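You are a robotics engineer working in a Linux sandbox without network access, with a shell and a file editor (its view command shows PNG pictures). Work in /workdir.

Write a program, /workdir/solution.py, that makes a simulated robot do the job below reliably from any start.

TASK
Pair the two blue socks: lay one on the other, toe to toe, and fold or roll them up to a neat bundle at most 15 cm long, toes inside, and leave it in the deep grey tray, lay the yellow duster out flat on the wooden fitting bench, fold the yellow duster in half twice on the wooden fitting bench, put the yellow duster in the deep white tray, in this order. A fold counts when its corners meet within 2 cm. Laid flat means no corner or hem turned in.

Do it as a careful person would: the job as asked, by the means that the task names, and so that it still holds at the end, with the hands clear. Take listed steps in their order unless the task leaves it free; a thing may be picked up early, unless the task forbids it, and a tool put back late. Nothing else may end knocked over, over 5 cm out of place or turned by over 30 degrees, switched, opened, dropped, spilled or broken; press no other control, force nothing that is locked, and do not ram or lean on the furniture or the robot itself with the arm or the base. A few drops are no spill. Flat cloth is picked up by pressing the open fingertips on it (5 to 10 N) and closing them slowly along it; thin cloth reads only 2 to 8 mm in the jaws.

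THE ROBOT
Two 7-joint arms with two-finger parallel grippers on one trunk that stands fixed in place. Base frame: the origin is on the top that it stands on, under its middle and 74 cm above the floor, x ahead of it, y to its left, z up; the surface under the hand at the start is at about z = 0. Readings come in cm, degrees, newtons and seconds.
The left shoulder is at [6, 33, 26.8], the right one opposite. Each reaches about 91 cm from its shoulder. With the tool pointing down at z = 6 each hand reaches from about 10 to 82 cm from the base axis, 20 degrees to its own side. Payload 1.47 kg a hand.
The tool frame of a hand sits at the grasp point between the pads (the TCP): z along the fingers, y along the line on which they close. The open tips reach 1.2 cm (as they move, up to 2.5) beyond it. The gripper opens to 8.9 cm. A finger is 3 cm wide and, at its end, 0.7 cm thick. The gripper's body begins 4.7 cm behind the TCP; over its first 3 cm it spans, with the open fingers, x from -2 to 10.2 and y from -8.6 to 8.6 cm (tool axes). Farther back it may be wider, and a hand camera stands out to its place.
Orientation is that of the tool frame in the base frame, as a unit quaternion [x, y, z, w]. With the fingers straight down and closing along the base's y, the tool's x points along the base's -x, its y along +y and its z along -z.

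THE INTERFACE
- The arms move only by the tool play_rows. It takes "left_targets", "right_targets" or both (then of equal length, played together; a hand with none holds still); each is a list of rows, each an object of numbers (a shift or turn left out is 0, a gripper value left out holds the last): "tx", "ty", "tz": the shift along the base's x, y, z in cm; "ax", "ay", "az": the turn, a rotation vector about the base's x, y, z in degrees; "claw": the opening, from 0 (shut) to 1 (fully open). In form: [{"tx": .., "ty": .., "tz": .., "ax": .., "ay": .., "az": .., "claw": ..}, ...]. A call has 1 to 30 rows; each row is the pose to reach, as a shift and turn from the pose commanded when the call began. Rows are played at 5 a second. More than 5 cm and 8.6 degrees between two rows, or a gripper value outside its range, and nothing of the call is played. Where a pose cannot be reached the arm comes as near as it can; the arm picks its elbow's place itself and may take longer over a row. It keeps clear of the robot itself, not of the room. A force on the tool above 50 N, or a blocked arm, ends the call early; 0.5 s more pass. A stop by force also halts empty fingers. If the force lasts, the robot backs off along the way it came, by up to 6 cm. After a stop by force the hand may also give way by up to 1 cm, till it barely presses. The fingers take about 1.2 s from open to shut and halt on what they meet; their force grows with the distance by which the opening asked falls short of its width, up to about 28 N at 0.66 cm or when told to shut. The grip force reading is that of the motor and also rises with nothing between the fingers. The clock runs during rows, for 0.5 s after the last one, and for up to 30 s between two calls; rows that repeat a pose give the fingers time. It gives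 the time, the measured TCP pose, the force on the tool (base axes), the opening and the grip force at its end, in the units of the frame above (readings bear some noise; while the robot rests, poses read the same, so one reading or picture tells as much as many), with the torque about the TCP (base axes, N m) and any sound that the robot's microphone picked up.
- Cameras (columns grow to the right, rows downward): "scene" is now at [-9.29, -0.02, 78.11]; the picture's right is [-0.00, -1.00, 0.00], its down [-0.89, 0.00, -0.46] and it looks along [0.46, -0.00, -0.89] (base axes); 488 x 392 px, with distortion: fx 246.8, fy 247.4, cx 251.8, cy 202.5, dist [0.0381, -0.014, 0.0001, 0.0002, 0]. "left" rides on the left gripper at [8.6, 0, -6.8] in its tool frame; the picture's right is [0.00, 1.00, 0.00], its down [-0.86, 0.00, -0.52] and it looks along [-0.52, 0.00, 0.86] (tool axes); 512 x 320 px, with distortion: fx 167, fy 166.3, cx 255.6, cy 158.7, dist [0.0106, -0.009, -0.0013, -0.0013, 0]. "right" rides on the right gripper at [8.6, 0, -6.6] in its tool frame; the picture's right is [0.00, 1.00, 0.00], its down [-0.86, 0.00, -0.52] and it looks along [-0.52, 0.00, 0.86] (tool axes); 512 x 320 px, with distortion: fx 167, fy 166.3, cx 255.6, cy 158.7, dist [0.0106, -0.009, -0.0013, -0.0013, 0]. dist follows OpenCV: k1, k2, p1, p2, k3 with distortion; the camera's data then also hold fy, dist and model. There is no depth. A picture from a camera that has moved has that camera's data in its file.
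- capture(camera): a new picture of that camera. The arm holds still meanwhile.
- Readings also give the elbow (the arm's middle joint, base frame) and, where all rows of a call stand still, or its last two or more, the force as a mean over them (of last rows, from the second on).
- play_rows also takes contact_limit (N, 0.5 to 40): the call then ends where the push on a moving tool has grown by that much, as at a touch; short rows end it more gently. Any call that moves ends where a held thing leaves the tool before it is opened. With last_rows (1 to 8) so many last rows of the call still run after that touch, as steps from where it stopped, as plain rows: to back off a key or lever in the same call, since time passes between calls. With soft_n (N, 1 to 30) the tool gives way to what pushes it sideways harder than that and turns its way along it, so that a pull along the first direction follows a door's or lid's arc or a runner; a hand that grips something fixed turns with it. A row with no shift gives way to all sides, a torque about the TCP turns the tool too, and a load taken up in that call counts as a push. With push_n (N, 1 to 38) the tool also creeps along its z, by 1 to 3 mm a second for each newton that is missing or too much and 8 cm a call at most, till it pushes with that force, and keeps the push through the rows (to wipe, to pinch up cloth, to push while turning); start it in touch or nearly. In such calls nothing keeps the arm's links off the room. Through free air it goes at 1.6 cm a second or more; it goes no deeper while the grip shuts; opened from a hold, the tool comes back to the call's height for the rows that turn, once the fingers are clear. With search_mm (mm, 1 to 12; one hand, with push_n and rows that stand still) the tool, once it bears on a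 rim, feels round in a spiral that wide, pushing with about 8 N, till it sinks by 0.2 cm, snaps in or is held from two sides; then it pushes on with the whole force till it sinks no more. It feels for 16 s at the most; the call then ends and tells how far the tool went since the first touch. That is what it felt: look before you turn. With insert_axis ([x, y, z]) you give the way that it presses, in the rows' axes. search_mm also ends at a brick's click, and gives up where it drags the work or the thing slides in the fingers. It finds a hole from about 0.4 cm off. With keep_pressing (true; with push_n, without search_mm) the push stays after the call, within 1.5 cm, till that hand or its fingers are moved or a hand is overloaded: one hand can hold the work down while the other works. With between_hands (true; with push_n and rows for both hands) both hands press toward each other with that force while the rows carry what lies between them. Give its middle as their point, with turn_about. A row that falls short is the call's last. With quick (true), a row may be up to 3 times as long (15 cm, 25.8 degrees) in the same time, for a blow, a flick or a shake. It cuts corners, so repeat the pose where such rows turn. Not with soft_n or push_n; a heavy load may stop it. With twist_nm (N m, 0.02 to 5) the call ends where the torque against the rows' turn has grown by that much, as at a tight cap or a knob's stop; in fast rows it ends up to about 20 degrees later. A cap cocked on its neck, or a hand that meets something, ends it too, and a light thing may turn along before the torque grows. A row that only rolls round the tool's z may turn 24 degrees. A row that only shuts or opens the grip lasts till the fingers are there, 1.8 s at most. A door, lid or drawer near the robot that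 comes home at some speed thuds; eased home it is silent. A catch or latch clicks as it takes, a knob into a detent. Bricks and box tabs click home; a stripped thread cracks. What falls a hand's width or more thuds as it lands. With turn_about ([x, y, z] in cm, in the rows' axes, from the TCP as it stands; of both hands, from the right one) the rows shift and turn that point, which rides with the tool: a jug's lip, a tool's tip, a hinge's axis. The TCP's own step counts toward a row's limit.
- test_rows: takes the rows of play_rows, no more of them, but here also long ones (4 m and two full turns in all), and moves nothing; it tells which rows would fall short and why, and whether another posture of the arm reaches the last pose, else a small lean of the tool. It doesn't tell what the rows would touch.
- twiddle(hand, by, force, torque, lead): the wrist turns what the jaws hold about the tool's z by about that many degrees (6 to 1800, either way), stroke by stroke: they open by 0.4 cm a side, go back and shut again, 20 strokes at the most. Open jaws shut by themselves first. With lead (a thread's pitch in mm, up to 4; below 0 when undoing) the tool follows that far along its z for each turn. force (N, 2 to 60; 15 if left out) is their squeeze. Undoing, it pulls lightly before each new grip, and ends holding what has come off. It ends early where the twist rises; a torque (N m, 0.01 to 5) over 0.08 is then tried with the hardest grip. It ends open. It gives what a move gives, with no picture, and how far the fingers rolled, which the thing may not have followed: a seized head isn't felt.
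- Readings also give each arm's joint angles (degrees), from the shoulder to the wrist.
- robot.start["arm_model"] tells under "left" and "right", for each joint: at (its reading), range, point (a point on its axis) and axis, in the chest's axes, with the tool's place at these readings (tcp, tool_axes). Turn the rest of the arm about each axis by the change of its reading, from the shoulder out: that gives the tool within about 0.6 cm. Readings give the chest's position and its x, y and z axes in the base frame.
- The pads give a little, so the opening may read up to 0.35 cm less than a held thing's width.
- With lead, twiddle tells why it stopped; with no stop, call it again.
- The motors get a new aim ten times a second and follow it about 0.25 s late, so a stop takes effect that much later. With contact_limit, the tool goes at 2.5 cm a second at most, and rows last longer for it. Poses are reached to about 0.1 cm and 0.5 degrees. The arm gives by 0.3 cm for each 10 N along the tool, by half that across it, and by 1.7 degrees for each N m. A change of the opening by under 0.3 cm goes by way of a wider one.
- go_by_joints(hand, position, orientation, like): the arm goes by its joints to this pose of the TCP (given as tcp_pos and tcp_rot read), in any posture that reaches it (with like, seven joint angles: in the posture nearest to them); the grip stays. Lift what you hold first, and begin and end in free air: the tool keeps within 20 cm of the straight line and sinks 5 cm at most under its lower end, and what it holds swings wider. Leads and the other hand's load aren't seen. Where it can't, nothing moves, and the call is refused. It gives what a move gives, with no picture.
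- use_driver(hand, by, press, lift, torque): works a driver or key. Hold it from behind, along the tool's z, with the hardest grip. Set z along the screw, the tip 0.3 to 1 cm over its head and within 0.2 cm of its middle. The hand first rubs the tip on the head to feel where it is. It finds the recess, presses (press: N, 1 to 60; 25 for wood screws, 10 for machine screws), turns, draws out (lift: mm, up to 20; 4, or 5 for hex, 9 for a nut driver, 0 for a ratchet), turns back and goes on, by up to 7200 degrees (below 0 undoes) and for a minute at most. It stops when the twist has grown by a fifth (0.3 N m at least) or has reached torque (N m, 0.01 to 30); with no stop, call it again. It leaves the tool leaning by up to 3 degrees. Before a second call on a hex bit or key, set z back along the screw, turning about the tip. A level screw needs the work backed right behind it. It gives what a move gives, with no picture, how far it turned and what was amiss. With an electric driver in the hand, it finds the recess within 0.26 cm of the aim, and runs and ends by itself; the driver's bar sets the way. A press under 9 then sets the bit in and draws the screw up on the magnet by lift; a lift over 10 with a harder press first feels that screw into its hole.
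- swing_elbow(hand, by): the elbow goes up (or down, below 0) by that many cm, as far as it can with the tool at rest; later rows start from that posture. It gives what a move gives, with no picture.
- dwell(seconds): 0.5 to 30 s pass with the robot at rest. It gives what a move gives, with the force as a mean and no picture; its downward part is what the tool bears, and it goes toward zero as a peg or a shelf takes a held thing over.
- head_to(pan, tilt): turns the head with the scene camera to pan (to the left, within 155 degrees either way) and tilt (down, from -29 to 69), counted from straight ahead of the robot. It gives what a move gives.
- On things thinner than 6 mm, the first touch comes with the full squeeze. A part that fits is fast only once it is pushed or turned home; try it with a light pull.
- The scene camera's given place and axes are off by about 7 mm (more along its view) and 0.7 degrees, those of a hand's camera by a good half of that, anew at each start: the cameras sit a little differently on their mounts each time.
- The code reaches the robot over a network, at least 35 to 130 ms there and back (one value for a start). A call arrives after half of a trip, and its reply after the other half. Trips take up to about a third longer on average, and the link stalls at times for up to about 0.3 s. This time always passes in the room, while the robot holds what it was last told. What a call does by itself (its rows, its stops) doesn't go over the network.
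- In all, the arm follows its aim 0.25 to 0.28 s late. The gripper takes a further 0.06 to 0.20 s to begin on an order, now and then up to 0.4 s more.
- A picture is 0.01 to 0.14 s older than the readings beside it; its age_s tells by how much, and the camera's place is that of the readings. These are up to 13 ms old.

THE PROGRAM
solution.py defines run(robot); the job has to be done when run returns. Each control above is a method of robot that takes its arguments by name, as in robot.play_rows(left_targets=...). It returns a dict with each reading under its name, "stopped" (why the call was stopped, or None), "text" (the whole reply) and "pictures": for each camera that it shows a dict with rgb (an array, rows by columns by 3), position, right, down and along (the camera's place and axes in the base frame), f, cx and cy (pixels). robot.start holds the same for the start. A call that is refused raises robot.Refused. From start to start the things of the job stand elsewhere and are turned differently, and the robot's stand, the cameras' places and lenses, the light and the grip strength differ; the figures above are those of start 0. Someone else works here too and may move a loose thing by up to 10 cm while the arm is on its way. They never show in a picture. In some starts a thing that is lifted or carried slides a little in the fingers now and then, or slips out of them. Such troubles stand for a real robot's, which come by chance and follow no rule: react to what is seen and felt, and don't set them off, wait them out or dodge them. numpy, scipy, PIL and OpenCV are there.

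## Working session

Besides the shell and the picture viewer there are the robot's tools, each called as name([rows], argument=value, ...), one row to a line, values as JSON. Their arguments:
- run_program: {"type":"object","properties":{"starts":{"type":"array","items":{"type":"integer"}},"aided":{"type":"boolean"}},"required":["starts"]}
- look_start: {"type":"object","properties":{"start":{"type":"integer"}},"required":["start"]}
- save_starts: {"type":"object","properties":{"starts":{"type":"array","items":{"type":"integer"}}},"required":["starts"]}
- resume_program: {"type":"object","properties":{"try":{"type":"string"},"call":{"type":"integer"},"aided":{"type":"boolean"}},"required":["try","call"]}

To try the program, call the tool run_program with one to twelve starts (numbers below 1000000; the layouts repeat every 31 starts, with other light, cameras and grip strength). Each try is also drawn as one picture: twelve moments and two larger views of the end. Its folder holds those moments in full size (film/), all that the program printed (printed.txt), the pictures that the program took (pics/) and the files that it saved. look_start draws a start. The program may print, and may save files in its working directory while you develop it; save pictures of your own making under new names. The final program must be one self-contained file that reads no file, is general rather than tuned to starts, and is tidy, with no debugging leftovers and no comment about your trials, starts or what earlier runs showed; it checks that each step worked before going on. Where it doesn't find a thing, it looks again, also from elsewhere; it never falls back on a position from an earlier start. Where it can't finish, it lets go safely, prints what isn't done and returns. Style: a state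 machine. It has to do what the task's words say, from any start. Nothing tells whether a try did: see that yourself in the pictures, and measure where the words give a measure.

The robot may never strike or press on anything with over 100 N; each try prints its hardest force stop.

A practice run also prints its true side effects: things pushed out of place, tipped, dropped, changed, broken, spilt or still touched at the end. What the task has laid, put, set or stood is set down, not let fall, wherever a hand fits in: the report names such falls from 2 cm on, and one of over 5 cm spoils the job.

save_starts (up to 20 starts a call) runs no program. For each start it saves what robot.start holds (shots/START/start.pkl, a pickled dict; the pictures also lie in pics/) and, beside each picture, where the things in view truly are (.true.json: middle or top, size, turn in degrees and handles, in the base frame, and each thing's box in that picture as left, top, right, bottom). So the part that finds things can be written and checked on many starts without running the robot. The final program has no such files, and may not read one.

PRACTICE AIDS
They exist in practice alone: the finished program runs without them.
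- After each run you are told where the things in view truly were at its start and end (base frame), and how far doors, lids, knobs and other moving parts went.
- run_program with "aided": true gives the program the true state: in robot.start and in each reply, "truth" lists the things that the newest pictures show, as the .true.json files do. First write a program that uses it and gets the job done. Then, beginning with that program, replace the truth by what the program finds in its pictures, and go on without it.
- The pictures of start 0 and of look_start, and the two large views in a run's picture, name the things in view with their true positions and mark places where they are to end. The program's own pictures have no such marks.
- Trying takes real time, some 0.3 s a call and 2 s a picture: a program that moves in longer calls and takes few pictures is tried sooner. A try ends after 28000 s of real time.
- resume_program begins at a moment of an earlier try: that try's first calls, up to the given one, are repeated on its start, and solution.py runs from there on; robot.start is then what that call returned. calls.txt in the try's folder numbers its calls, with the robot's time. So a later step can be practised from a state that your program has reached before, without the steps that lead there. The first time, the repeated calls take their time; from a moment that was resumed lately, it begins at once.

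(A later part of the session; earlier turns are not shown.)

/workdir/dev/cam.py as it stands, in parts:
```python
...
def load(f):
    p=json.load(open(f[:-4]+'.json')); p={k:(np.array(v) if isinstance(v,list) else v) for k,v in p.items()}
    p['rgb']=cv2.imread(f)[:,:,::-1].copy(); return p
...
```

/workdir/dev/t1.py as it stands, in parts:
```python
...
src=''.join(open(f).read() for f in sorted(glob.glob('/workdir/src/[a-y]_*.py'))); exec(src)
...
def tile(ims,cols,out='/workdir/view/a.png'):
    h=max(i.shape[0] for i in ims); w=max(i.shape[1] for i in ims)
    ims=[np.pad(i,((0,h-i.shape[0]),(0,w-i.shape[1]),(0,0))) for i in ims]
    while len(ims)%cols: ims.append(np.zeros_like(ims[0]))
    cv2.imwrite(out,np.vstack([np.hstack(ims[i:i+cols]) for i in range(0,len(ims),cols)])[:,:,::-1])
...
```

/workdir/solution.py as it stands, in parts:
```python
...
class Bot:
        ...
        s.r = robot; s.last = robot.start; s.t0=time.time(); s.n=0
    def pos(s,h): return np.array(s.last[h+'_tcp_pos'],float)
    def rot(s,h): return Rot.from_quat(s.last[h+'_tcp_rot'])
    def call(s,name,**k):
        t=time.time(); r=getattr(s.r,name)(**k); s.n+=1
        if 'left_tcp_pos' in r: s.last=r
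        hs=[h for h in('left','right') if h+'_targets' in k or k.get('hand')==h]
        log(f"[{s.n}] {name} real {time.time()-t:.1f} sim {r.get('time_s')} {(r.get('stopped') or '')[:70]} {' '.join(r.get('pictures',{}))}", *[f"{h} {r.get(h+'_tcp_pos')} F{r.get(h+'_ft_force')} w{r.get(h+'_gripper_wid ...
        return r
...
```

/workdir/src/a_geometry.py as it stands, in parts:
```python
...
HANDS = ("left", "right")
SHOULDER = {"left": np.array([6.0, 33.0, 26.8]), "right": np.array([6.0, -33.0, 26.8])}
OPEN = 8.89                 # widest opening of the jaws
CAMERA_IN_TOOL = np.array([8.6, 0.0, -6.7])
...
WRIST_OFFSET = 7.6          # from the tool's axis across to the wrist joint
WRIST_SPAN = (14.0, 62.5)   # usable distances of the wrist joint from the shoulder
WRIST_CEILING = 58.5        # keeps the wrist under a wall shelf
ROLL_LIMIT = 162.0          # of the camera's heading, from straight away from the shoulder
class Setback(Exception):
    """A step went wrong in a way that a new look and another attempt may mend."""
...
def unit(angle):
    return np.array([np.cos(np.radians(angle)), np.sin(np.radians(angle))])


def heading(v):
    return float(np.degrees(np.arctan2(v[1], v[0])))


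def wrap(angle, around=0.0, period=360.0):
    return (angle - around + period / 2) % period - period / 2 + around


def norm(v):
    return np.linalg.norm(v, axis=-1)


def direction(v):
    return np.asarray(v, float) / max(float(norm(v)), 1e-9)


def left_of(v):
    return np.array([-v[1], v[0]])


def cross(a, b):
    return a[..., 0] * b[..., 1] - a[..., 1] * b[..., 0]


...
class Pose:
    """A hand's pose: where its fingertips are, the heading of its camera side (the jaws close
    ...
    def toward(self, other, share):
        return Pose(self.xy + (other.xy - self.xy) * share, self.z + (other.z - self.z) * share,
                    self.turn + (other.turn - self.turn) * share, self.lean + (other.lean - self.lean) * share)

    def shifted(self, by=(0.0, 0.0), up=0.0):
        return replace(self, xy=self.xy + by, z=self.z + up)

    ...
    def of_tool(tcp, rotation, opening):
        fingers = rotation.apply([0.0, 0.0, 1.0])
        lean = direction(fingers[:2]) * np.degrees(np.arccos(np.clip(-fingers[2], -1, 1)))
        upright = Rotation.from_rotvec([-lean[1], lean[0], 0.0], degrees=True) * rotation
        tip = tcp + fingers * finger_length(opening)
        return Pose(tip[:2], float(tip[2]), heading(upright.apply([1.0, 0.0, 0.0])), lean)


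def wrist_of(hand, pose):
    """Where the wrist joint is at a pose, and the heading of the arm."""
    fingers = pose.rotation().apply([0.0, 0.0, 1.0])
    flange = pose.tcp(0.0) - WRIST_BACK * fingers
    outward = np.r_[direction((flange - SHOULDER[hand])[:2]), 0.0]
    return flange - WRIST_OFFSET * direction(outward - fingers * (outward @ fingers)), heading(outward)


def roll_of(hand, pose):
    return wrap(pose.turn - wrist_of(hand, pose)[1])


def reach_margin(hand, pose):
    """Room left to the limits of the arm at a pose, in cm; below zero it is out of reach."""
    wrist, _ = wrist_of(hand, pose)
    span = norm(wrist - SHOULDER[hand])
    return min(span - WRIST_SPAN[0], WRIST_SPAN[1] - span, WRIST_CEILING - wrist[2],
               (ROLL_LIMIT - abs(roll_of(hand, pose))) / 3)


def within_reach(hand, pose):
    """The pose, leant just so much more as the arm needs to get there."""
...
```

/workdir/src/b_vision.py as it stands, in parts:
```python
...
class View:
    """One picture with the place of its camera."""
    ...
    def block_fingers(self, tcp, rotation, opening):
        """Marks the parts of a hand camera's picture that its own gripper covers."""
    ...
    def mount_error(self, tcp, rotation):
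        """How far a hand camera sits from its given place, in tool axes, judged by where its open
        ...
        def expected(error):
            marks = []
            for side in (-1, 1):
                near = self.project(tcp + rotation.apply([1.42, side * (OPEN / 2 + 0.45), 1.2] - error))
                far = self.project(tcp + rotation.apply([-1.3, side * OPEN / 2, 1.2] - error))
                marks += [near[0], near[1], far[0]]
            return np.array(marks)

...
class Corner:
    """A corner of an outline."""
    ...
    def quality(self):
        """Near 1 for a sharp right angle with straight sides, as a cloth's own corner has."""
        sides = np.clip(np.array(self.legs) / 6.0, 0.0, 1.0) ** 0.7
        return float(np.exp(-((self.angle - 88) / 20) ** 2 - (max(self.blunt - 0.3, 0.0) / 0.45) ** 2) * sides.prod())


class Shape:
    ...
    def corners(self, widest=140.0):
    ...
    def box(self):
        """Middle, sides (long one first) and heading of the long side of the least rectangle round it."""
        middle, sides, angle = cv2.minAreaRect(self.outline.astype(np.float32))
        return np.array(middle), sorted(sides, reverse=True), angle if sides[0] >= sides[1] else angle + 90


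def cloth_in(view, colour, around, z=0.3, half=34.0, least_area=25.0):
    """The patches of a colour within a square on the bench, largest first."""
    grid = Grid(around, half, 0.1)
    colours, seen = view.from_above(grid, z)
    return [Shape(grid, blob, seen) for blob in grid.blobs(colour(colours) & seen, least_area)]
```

View /workdir/view/a.png

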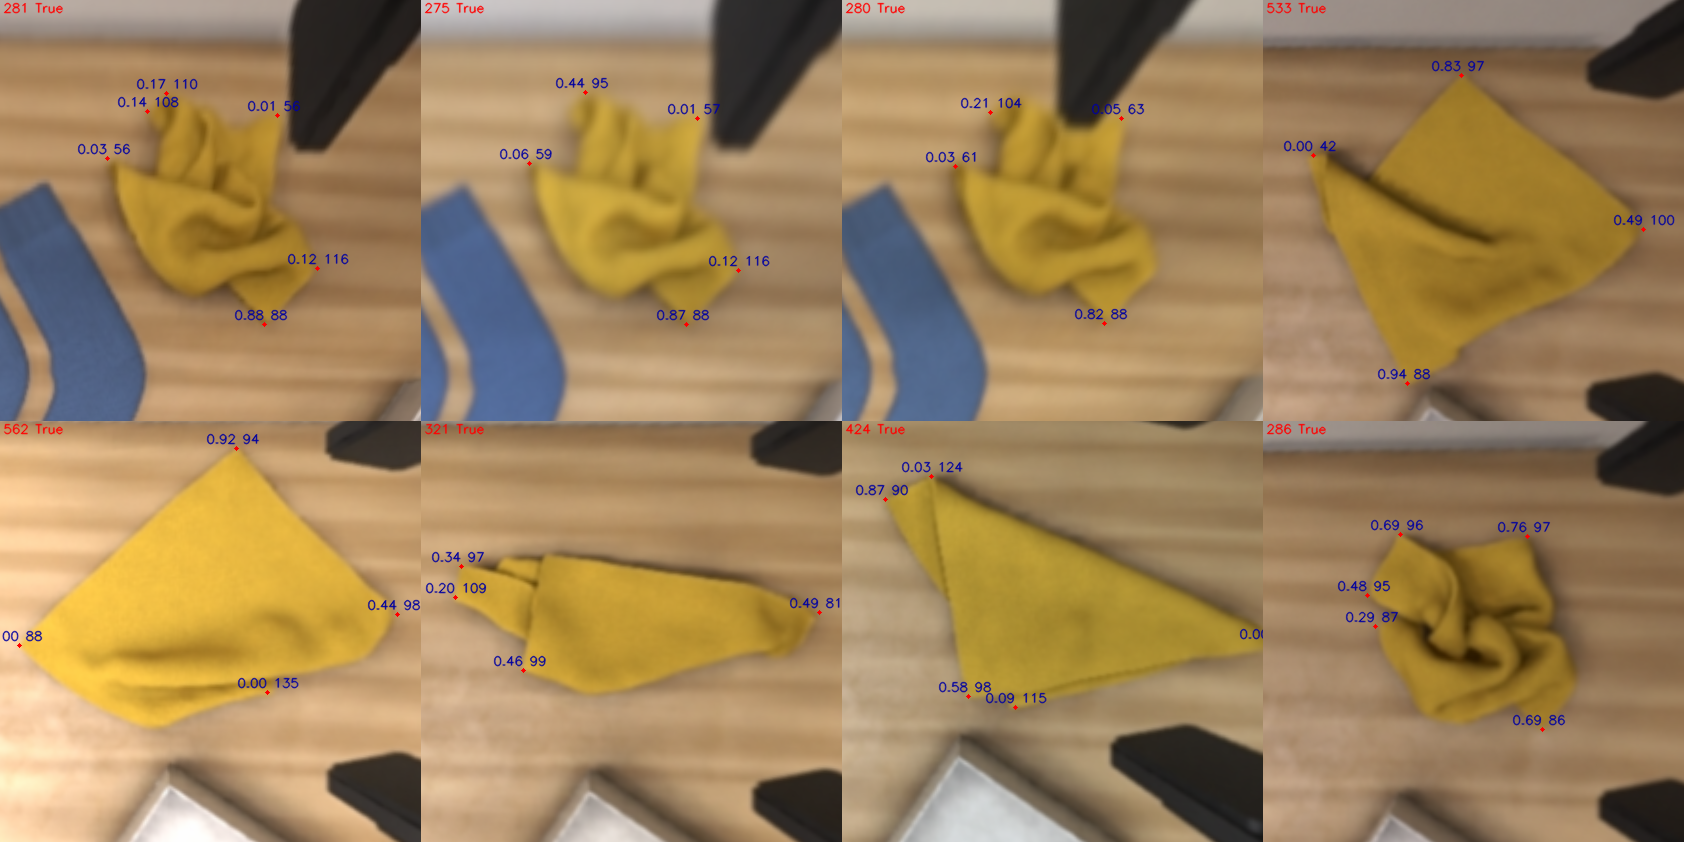

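```bash
cd /workdir; python - <<'E'
import re
s=open('src/b_vision.py').read()
s=s.replace("[1.42, side * (OPEN / 2 + 0.45), 1.2]","[1.43, side * (OPEN / 2 + 0.49), 1.2]").replace("[-1.3, side * OPEN / 2, 1.2]","[-1.0, side * OPEN / 2, 1.2]")
open('src/b_vision.py','w').write(s)
s=open('src/a_geometry.py').read()
s=s.replace("WRIST_SPAN = (14.0, 62.5)","WRIST_SPAN = (14.0, 63.2)").replace("WRIST_CEILING = 58.5","WRIST_CEILING = 57.7")
s=s.replace('''    """Where the wrist joint is at a pose, and the heading of the arm."""''','''    """Where the wrist joint is at a pose, the heading of the arm, and the height of the wrist."""''')
s=s.replace('''    return flange - WRIST_OFFSET * direction(outward - fingers * (outward @ fingers)), heading(outward)
''','''    wrist = flange - WRIST_OFFSET * direction(outward - fingers * (outward @ fingers))
    return wrist, heading(outward), max(wrist[2], flange[2])
''')
s=s.replace('''    wrist, _ = wrist_of(hand, pose)
''','''    wrist, azimuth, height = wrist_of(hand, pose)
''').replace("WRIST_CEILING - wrist[2]","WRIST_CEILING - height").replace("abs(roll_of(hand, pose))","abs(wrap(pose.turn - azimuth))")
s=s.replace('''def roll_of(hand, pose):
    return wrap(pose.turn - wrist_of(hand, pose)[1])
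''','''def unwound(hand, pose):
    """The same pose with its turn counted so that the wrist does not roll through its stop."""
    return replace(pose, turn=wrap(pose.turn, wrist_of(hand, pose)[1]))
''')
open('src/a_geometry.py','w').write(s)
E
cat > src/c_arms.py <<'E'


# --------------------------------------------------------------------------------------------
# Arms
# --------------------------------------------------------------------------------------------

class Arms:
    """Moves, pinches and looks with either hand or both. Paths are given as {hand: [Pose, ...]}."""

    def __init__(self, robot):
        self.robot = robot
        self.reading = robot.start
        self.aim = {hand: self.measured(hand) for hand in HANDS}
        self.opening = {hand: OPEN for hand in HANDS}
        self.mount_errors = {hand: [] for hand in HANDS}

    def measured(self, hand):
        return np.array(self.reading[hand + "_tcp_pos"], float), Rotation.from_quat(self.reading[hand + "_tcp_rot"])

    def force(self, hand):
        return np.array(self.reading.get(hand + "_mean force", self.reading[hand + "_ft_force"]), float)

    def width(self, hand):
        return float(self.reading[hand + "_gripper_width"])

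    def pose(self, hand):
        return unwound(hand, Pose.of_tool(*self.aim[hand], self.opening[hand]))

    def play(self, rows, **options):
        """Plays up to 30 poses a hand and returns why the call was stopped, if it was."""
        targets, ends = {}, {}
        for hand, poses in rows.items():
            position, rotation = self.aim[hand]
            targets[hand + "_targets"] = [
                dict(zip(("tx", "ty", "tz", "ax", "ay", "az", "claw"), map(float, (
                    *(pose.tcp(self.opening[hand]) - position),
                    *(pose.rotation() * rotation.inv()).as_rotvec(degrees=True), self.opening[hand] / OPEN))))
                for pose in poses]
            ends[hand] = poses[-1].tcp(self.opening[hand]), poses[-1].rotation()
        try:
            self.reading = self.robot.play_rows(**targets, **options)
        except self.robot.Refused as refusal:
            raise Setback(f"a move was refused: {refusal}")
        stopped = self.reading["stopped"]
        for hand, (position, rotation) in ends.items():
            real = self.measured(hand)
            astray = norm(real[0] - position) > 0.8 or np.degrees((real[1] * rotation.inv()).magnitude()) > 3
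            self.aim[hand] = real if stopped or astray else (position, rotation)
            if not stopped and norm(real[0] - position) > 2.0:
                stopped = f"the {hand} hand fell short"
        return stopped

    def rows_along(self, paths, step):
        rows = {hand: [] for hand in paths}
        last = {hand: self.pose(hand) for hand in paths}
        for goals in zip(*paths.values()):
            goals = {hand: unwound(hand, goal) for hand, goal in zip(paths, goals)}
            count = 1
            for hand, goal in goals.items():
                swing = np.hypot(goal.turn - last[hand].turn, norm(goal.lean - last[hand].lean))
                way = norm(goal.tcp(0.0) - last[hand].tcp(0.0))
                count = max(count, int(np.ceil(way / step)), int(np.ceil(swing / 7.8)))
            for hand, goal in goals.items():
                rows[hand] += [last[hand].toward(goal, k / count) for k in range(1, count + 1)]
            last = goals
        return rows

    def glide(self, paths, step=4.4, opening=None):
        """Moves through the poses, step cm a row at most. Both hands pass their poses together."""
        if opening is not None:
            self.opening.update({hand: opening for hand in paths})
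        rows = self.rows_along({hand: [within_reach(hand, p) for p in path] for hand, path in paths.items()}, step)
        for first in range(0, len(next(iter(rows.values()))), 30):
            stopped = self.play({hand: poses[first:first + 30] for hand, poses in rows.items()})
            if stopped:
                raise Setback(stopped)

    def feel(self, goals, step, force):
        """Moves toward the goals until a hand meets that much resistance; tells whether one did."""
        rows = self.rows_along({hand: [goal] for hand, goal in goals.items()}, step)
        for first in range(0, len(next(iter(rows.values()))), 30):
            stopped = self.play({hand: poses[first:first + 30] for hand, poses in rows.items()}, contact_limit=force)
            if stopped and "as much as was asked" in stopped:
                return True
            if stopped:
                raise Setback(stopped)
        return False

    def route(self, hand, goal, height):
        """Five poses that lead to the goal at a safe height, round the arm's own base."""
        start, goal = self.pose(hand), unwound(hand, within_reach(hand, goal))
        base = SHOULDER[hand][:2]
        least = min(norm(start.xy - base), norm(goal.xy - base), 30.0)
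        height = min(height, max(start.z, goal.z)) if norm(goal.xy - start.xy) < 3 else height
        path = [replace(start, z=max(start.z, height))]
        for share in (0.25, 0.5, 0.75, 1.0):
            pose = start.toward(goal, share)
            path.append(replace(pose, xy=base + direction(pose.xy - base) * max(norm(pose.xy - base), least),
                                z=max(pose.z, height)))
        return path + [goal]

    def travel(self, goals, height=9.0, opening=None, step=4.4):
        self.glide({hand: self.route(hand, goal, height) for hand, goal in goals.items()}, step, opening)

    def set_jaws(self, poses, opening):
        self.opening.update({hand: opening for hand in poses})
        stopped = self.play({hand: [pose] for hand, pose in poses.items()})
        if stopped:
            raise Setback(stopped)

    def pinch(self, grips, opening, top=1.0):
        """Presses the open fingertips on cloth that is no higher than top and closes them along it."""
        self.glide({hand: [replace(grip, z=top + 0.3)] for hand, grip in grips.items()}, 3.0, opening)
        pressed = {}
        for hand, grip in grips.items():
            self.feel({hand: replace(grip, z=-0.3)}, 0.4, 3.5)
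            surface = Pose.of_tool(*self.measured(hand), opening).z
            pressed[hand] = replace(grip, z=surface - 0.18)
        self.set_jaws(pressed, 0.0)
        self.check_hold(grips)

    def check_hold(self, hands):
        for hand in hands:
            if self.width(hand) < 0.15:
                raise Setback(f"the {hand} hand holds nothing")

    def let_go(self, hands, opening=3.0, wipe=None):
        """Opens the jaws and rises, first sliding by the shift that wipe gives for a hand."""
        poses = {hand: self.pose(hand) for hand in hands}
        self.set_jaws(poses, opening)
        if wipe:
            poses = {hand: pose.shifted(wipe[hand]) for hand, pose in poses.items()}
            self.glide({hand: [pose] for hand, pose in poses.items()}, 1.2)
        self.glide({hand: [pose.shifted(up=3), pose.shifted(up=8)] for hand, pose in poses.items()}, 2.7)

    def picture(self, camera):
        view = View(self.robot.capture(camera=camera)["pictures"][camera])
        return view if camera == "scene" else self.corrected(view, camera)

    def corrected(self, view, hand):
        tcp, rotation = self.measured(hand)
        if self.width(hand) > OPEN - 0.1:
            error = view.mount_error(tcp, rotation)
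            if error is not None:
                self.mount_errors[hand].append(error)
        if self.mount_errors[hand]:
            view.position = view.position + rotation.apply(np.median(self.mount_errors[hand], axis=0))
        view.block_fingers(tcp, rotation, self.width(hand))
        return view

    @staticmethod
    def lookout(hand, xy, turn, height):
        """The pose from which the hand's camera has a point in the middle of its free view."""
        outward = direction(xy - SHOULDER[hand][:2])
        best = None
        for slant in (0, 8, -8, 16, -16, 24, 32, 40):
            pose = Pose(np.zeros(2), 0.0, turn, unit(turn) * 13.0 + outward * slant)
            offset = pose.tcp(OPEN) + pose.rotation().apply(CAMERA_IN_TOOL)
            pose = replace(pose, xy=xy - outward * height * np.tan(np.radians(slant)) - offset[:2], z=height - offset[2])
            margin = reach_margin(hand, pose.shifted(up=-1.3))
            if best is None or margin > best[0] + 0.1:
                best = margin, pose
            if margin >= 0:
                break
        return best[1]

    def look(self, hand, xy, turn, height=36.0):
        self.travel({hand: self.lookout(hand, np.asarray(xy, float), turn, height)}, opening=OPEN)
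        return self.picture(hand)
E
cat > dev/tail.py <<'E'


# ---- development aids ----
import os, time
np.set_printoptions(precision=2, suppress=True, linewidth=200)
START = int(os.getcwd().split('start')[-1].split('_')[0])
def log(*a):
    with open('log.txt','a') as f: print(*a,file=f)
class Spy:
    def __init__(s, robot):
        s.r=robot; s.start=robot.start; s.Refused=robot.Refused; s.n=0; s.truth=robot.start.get('truth'); s.t=0
    def __getattr__(s,name):
        def call(**k):
            t=time.time(); r=getattr(s.r,name)(**k); s.n+=1; s.t=r.get('time_s',s.t)
            hs=[h for h in HANDS if h+'_targets' in k or k.get('hand')==h]
            n=max([len(k.get(h+'_targets',[])) for h in HANDS])
            log(f"[{s.n}] {name} {n or ''} r{time.time()-t:.0f} t{r.get('time_s','')} {(r.get('stopped') or '')[:90]} {' '.join(r.get('pictures',{}))}", *[f"{h[0]} {r.get(h+'_tcp_pos')} F{r.get(h+'_ft_force')} w{r.get(h+'_gripper_width')} g{r.get(h+'_gripper_force')}" for h in hs])
            if name=='capture' and isinstance(r.get('truth'),list):
                s.truth=r['truth']
                for t in r['truth']:
                    if 'own_corners' in t and t['name'][:4] in WATCH: log('     T',t['name'][:4],t['own_corners'],'top',t['top_z'],'open',t['lies_open'])
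            return r
        return call
WATCH=['blue','yell']
_pic=Arms.picture
def _picture(self,camera):
    v=_pic(self,camera); v.tag=f'{self.robot.n:03d}'
    import pickle; os.makedirs('views',exist_ok=True)
    pickle.dump(dict(v.__dict__,rgb=v.rgb.astype(np.uint8),blocked=np.packbits(v.blocked)),open(f'views/{v.tag}_{camera}_{NOTE[0]}.pkl','wb')); return v
Arms.picture=_picture
NOTE=['']
def note(t): NOTE[0]=t; log('==',t)
E
cat > dev/e7.py <<'E'
WATCH=['yell']
def V(*a): return np.array(a,float)
def duster(A,hand,xy,turn,name):
    note(name); v=A.look(hand,xy,turn,38); s=cloth_in(v,is_yellow,xy)[0]
    log('area',round(s.area),s.whole,s.box(),[(c.xy.round(1).tolist(),round(c.quality(),2),round(c.angle)) for c in s.corners()]); return s
def grip_for(hand,c,close,w,inset,away=None,near=None):
    """close: inward closing direction"""
    off=wrap(heading(close)-heading(c.inward))
    if abs(off)<15: xy=c.xy+close*(w/2+inset)
    else: xy=c.xy+close*(w/2+inset)-left_of(close)*np.sign(off)*1.5
    opts=[Pose(xy,0,heading(close)+t) for t in(90,-90)]
    def sc(p):
        return min(reach_margin(hand,p),2)+(3*unit(p.turn)@away if away is not None else 0)-(abs(wrap(p.turn,wrist_of(hand,p)[1])-near)/90 if near is not None else 0)
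    return unwound(hand,max(opts,key=sc))
def refine(A,hand,grip,c):
    v=A.picture(hand); sh=cloth_in(v,is_yellow,c.xy,half=14,least_area=5)
    cs=[k for s in sh for k in s.corners() if norm(k.xy-c.xy)<2.0]
    if cs:
        k=min(cs,key=lambda k:norm(k.xy-c.xy)); log('refine',hand,k.xy-c.xy,round(k.quality(),2)); return grip.shifted(k.xy-c.xy)
    log('no refine'); return grip
def take(A,grips,cs,w,top=1.0):
    A.travel({h:g.shifted(unit(g.turn)*-2.5,up=7) for h,g in grips.items()},opening=OPEN)
    grips={h:refine(A,h,g,cs[h]) for h,g in grips.items()}
    A.glide({h:[g.shifted(up=5)] for h,g in grips.items()},opening=w,step=1.2)
    A.pinch(grips,w,top); return grips
def pair(s):
    cs=[c for c in s.corners() if c.quality()>0.05]; best=None
    for a in cs:
        for b in cs:
            e=a.xy-b.xy; L=norm(e)
            if not 15<L<33: continue
            if abs(wrap(heading(e)-90))>85: continue
            ra=norm(a.xy-SHOULDER['left'][:2]); rb=norm(b.xy-SHOULDER['right'][:2])
            if ra>70 or rb>70: continue
            sc=a.quality()*b.quality()*(1-0.3*abs(wrap(heading(e)-90))/90)
            if best is None or sc>best[0]: best=(sc,a,b)
    log('pair',best[0],best[1].xy,best[2].xy); return best[1:]
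def spread(A,s,C,d,P):
    a,b=pair(s); e=direction(a.xy-b.xy); cs=dict(left=a,right=b); sg=dict(left=1,right=-1)
    side=np.sign(cross(e,a.inward+b.inward))
    g={h:grip_for(h,cs[h],cs[h].inward,P['w'],P['inset'],away=e*sg[h]) for h in HANDS}
    g=take(A,g,cs,P['w'])
    mid=(g['left'].xy+g['right'].xy)/2; gap=norm(g['left'].xy-g['right'].xy); E=left_of(d)
    n=left_of(e)*side            # toward the body
    nn=left_of(E)*side           # the same after turning the edge to E
    d=-nn                        # lay so that the body trails as it lay
    turn={}
    for h in HANDS:
        want=heading(direction(nn-E*sg[h])); turn[h]=g[h].turn+wrap(want-heading(cs[h].inward))
    log('lay dir',d,turn,g)
    def at(m,z,gap,share=1.0):
        ee=unit(heading(e)+wrap(heading(E)-heading(e))*share)
        return {h:Pose(m+ee*sg[h]*gap/2,z,g[h].turn+(turn[h]-g[h].turn)*share) for h in HANDS}
    def path(*ps): return {h:[p[h] for p in ps] for h in HANDS}
    S=30; top=C-d*(S/2+P['run']-1.5)
    A.glide(path(at(mid+n*1,4,gap-1,0),at((mid+top)/2,20,gap-1.5,0.5),at(top,30,gap-1.5)),3.5)
    hit=A.feel(at(top,30,36),0.3,3.0); taut=norm(A.pose('left').xy-A.pose('right').xy); log('taut',hit,taut)
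    gap=taut-P['slack']; note('hang'); A.glide(path(at(top,30,gap))); A.picture('scene')
    end=C+d*(S/2-1.5)
    A.glide(path(at(top+d*6,27,gap),at(end-d*14,14,gap),at(end-d*4,3.5,gap),at(end,P['z'],gap)),P['step'])
    A.let_go(HANDS,P['w']+0.5,wipe={h:direction(d+E*sg[h])*P['wipe'] for h in HANDS} if P['wipe'] else None)
def park(A): A.travel({'right':Pose(V(26,-22),20,-20)},opening=OPEN)
def square(s):
    cs=sorted(s.corners(),key=lambda c:-c.quality())[:4]; return cs
def fold1(A,s,P):
    cs=square(s); m=s.box()[0]; sg=dict(left=1,right=-1)
    near=sorted(cs,key=lambda c:c.xy[0]*P['from']); src=dict(zip(HANDS,sorted(near[:2],key=lambda c:-c.xy[1]))); dst=dict(zip(HANDS,sorted(near[2:],key=lambda c:-c.xy[1])))
    e=direction(src['left'].xy-src['right'].xy); d=direction(sum(dst[h].xy-src[h].xy for h in HANDS)); w=P['fw']
    close={h:{'diag':src[h].inward,'along':d,'across':-e*sg[h]}[P['close']] for h in HANDS}
    g={h:grip_for(h,src[h],close[h],w,P['finset'],away=e*sg[h]+V(.3,0)) for h in HANDS}
    g0=g; g=take(A,g,src,w); paths={}
    for h in HANDS:
        off=g0[h].xy-src[h].xy; goal=dst[h].xy+off-2*d*(off@d)+d*P['over']; v=goal-g[h].xy; L=norm(v)
        turn=g[h].turn+(0 if P['close']!='diag' or not P.get('twist') else wrap(heading(dst[h].inward)-heading(src[h].inward)+180))
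        paths[h]=[Pose(g[h].xy+v*k-e*sg[h]*0.3*(k<1),z,g[h].turn+(turn-g[h].turn)*k,-d*P['lean']*max(0,k*1.5-.5)) for k,z in((0.04,3),(0.25,0.3*L),(0.5,0.42*L),(0.75,0.3*L),(0.93,4),(1,1.2))]
    A.glide(paths,2.5); A.picture('left')
    A.let_go(HANDS,w+0.5,wipe={h:d*P['fwipe'] for h in HANDS} if P['fwipe'] else None); return d
def fold2(A,s,P):
    m,(L,W),a=s.box(); d=unit(wrap(a,-90,180)); w=P['w2']; h='left'
    g=Pose(m-d*(L/2-w/2-P['in2']),0,wrap(heading(d)+90,0,180))
    A.travel({h:g.shifted(up=5)},opening=w); A.pinch({h:g},w,1.5)
    goal=m+d*(L/2-w/2-P['in2']+P['over']); v=goal-g.xy; L=norm(v)
    A.glide({h:[Pose(g.xy+v*k,z,g.turn,-d*P['lean']*max(0,k*1.5-.5)) for k,z in((0.04,3),(0.25,0.3*L),(0.5,0.42*L),(0.75,0.3*L),(0.93,4.5),(1,1.8))]},2.5); A.picture(h)
    A.let_go([h],w+0.5,wipe={h:d*P['fwipe']} if P['fwipe'] else None)
def run(robot):
    r=Spy(robot); A=Arms(r); k=START//31; log('start',START,time.ctime())
    for h in HANDS: A.corrected(View(robot.start['pictures'][h]),h)
    P=dict(w=3.0,inset=[0,0.5,-0.4][k%3],run=6,slack=0.8,z=[0.7,1.2][k%2],step=2.5,wipe=[0,2.5][k//6%2],
        close=['diag','along','across'][k//2%3],fw=[2.5,3.0][k%2],finset=-0.3,over=0,lean=[0,25][k%2],fwipe=[0,2.5][k//6%2],w2=3.5,in2=-0.4,twist=k>=6)
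    P['from']=1; log(P); C=V(43,0)
    park(A)
    s=duster(A,'left',V(50,57),[0,90,-90][k%3],'heap'); c=max(s.corners(),key=Corner.quality)
    g=grip_for('left',c,c.inward,3.0,P['inset'],near=0); g=take(A,dict(left=g),dict(left=c),3.0)['left']
    end=[V(43,-18),V(36,-16),V(50,-14),V(43,-18)][k%4]; dd=direction(end-g.xy); t=g.turn+wrap(heading(-dd)-heading(c.inward)); zz=[5,3,8][k//4%3]
    A.glide(dict(left=[g.shifted(up=3),Pose(g.xy+dd*12,zz,t),Pose(end-dd*5,zz,t),Pose(end,P['z'],t)]),3.5)
    A.let_go(['left'],3.5,wipe=dict(left=dd*P['wipe']) if P['wipe'] else None)
    for i in range(3):
        s=duster(A,'left',C,0,f'look{i}'); cs=square(s)
        if len(cs)==4 and cs[3].quality()>0.5 and s.area>820: break
        if i==2: return
        spread(A,s,C,V(1,0),P); park(A)
    fold1(A,s,P); park(A); s=duster(A,'left',C,0,'fold1')
    fold2(A,s,P); s=duster(A,'left',C,0,'fold2'); log(A.mount_errors, time.ctime())
E
cat > dev/build.sh <<'E'
#!/bin/bash
cd /workdir; cat src/[a-y]_*.py "$@" > solution.py; python -m py_compile solution.py && wc -l solution.py
E
chmod +x dev/build.sh; dev/build.sh dev/tail.py dev/e7.py
python - <<'E'
exec(open('/workdir/dev/t1.py').read())
p=Pose(np.array([40.,3]),5,33,np.array([10.,-20])); print(Pose.of_tool(p.tcp(3),p.rotation(),3), Pose(np.zeros(2),0,180).rotation().as_quat(), p.rotation().apply([0,0,1]))
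import pickle
st=pickle.load(open('/workdir/shots/2/start.pkl','rb'))
class R: start=st
A=Arms(R); ims=[]
for h in HANDS:
    v=A.corrected(View(st['pictures'][h]),h); im=v.rgb.astype(np.uint8).copy(); im[v.blocked,0]=200; ims.append(im); print(A.pose(h))
print(A.mount_errors, A.lookout('left',np.array([50,57.]),90,38),A.lookout('left',np.array([43,0.]),0,38)); tile(ims,2)
E
```

```text
649 solution.py
Pose(xy=array([40.,  3.]), z=5.0, turn=33.00000000000002, lean=array([ 10., -20.])) [0. 1. 0. 0.] [ 0.17 -0.34 -0.92]
Pose(xy=array([35.9, 53.9]), z=33.27606766943139, turn=180.11459152082898, lean=array([0., 0.]))
Pose(xy=array([45.88,  6.06]), z=24.74606766943139, turn=180.0, lean=array([0., 0.]))
{'left': [array([ 0.04, -0.07, -0.19])], 'right': [array([-0.27,  0.26,  0.44])]} Pose(xy=array([50. , 50.4]), z=np.float64(28.364065875648514), turn=90, lean=array([ 0., 13.])) Pose(xy=array([36.4, -0. ]), z=np.float64(28.364065875648514), turn=0, lean=array([13.,  0.]))
```

View /workdir/view/a.png

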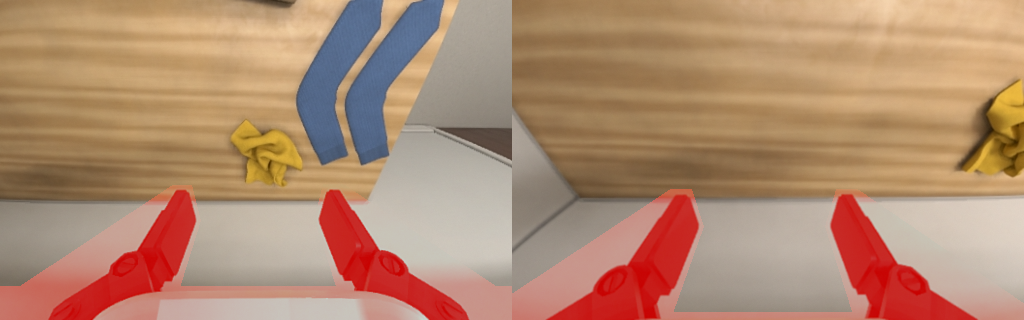

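```bash
cd /workdir; sed -i 's/C=V(43,0)/C=V(39,0)/; s/end=\[V(43,-18),V(36,-16),V(50,-14),V(43,-18)\]/end=[V(41,-18),V(33,-16),V(48,-14),V(41,-18)]/' dev/e7.py; dev/build.sh dev/tail.py dev/e7.py
```

```text
649 solution.py
```

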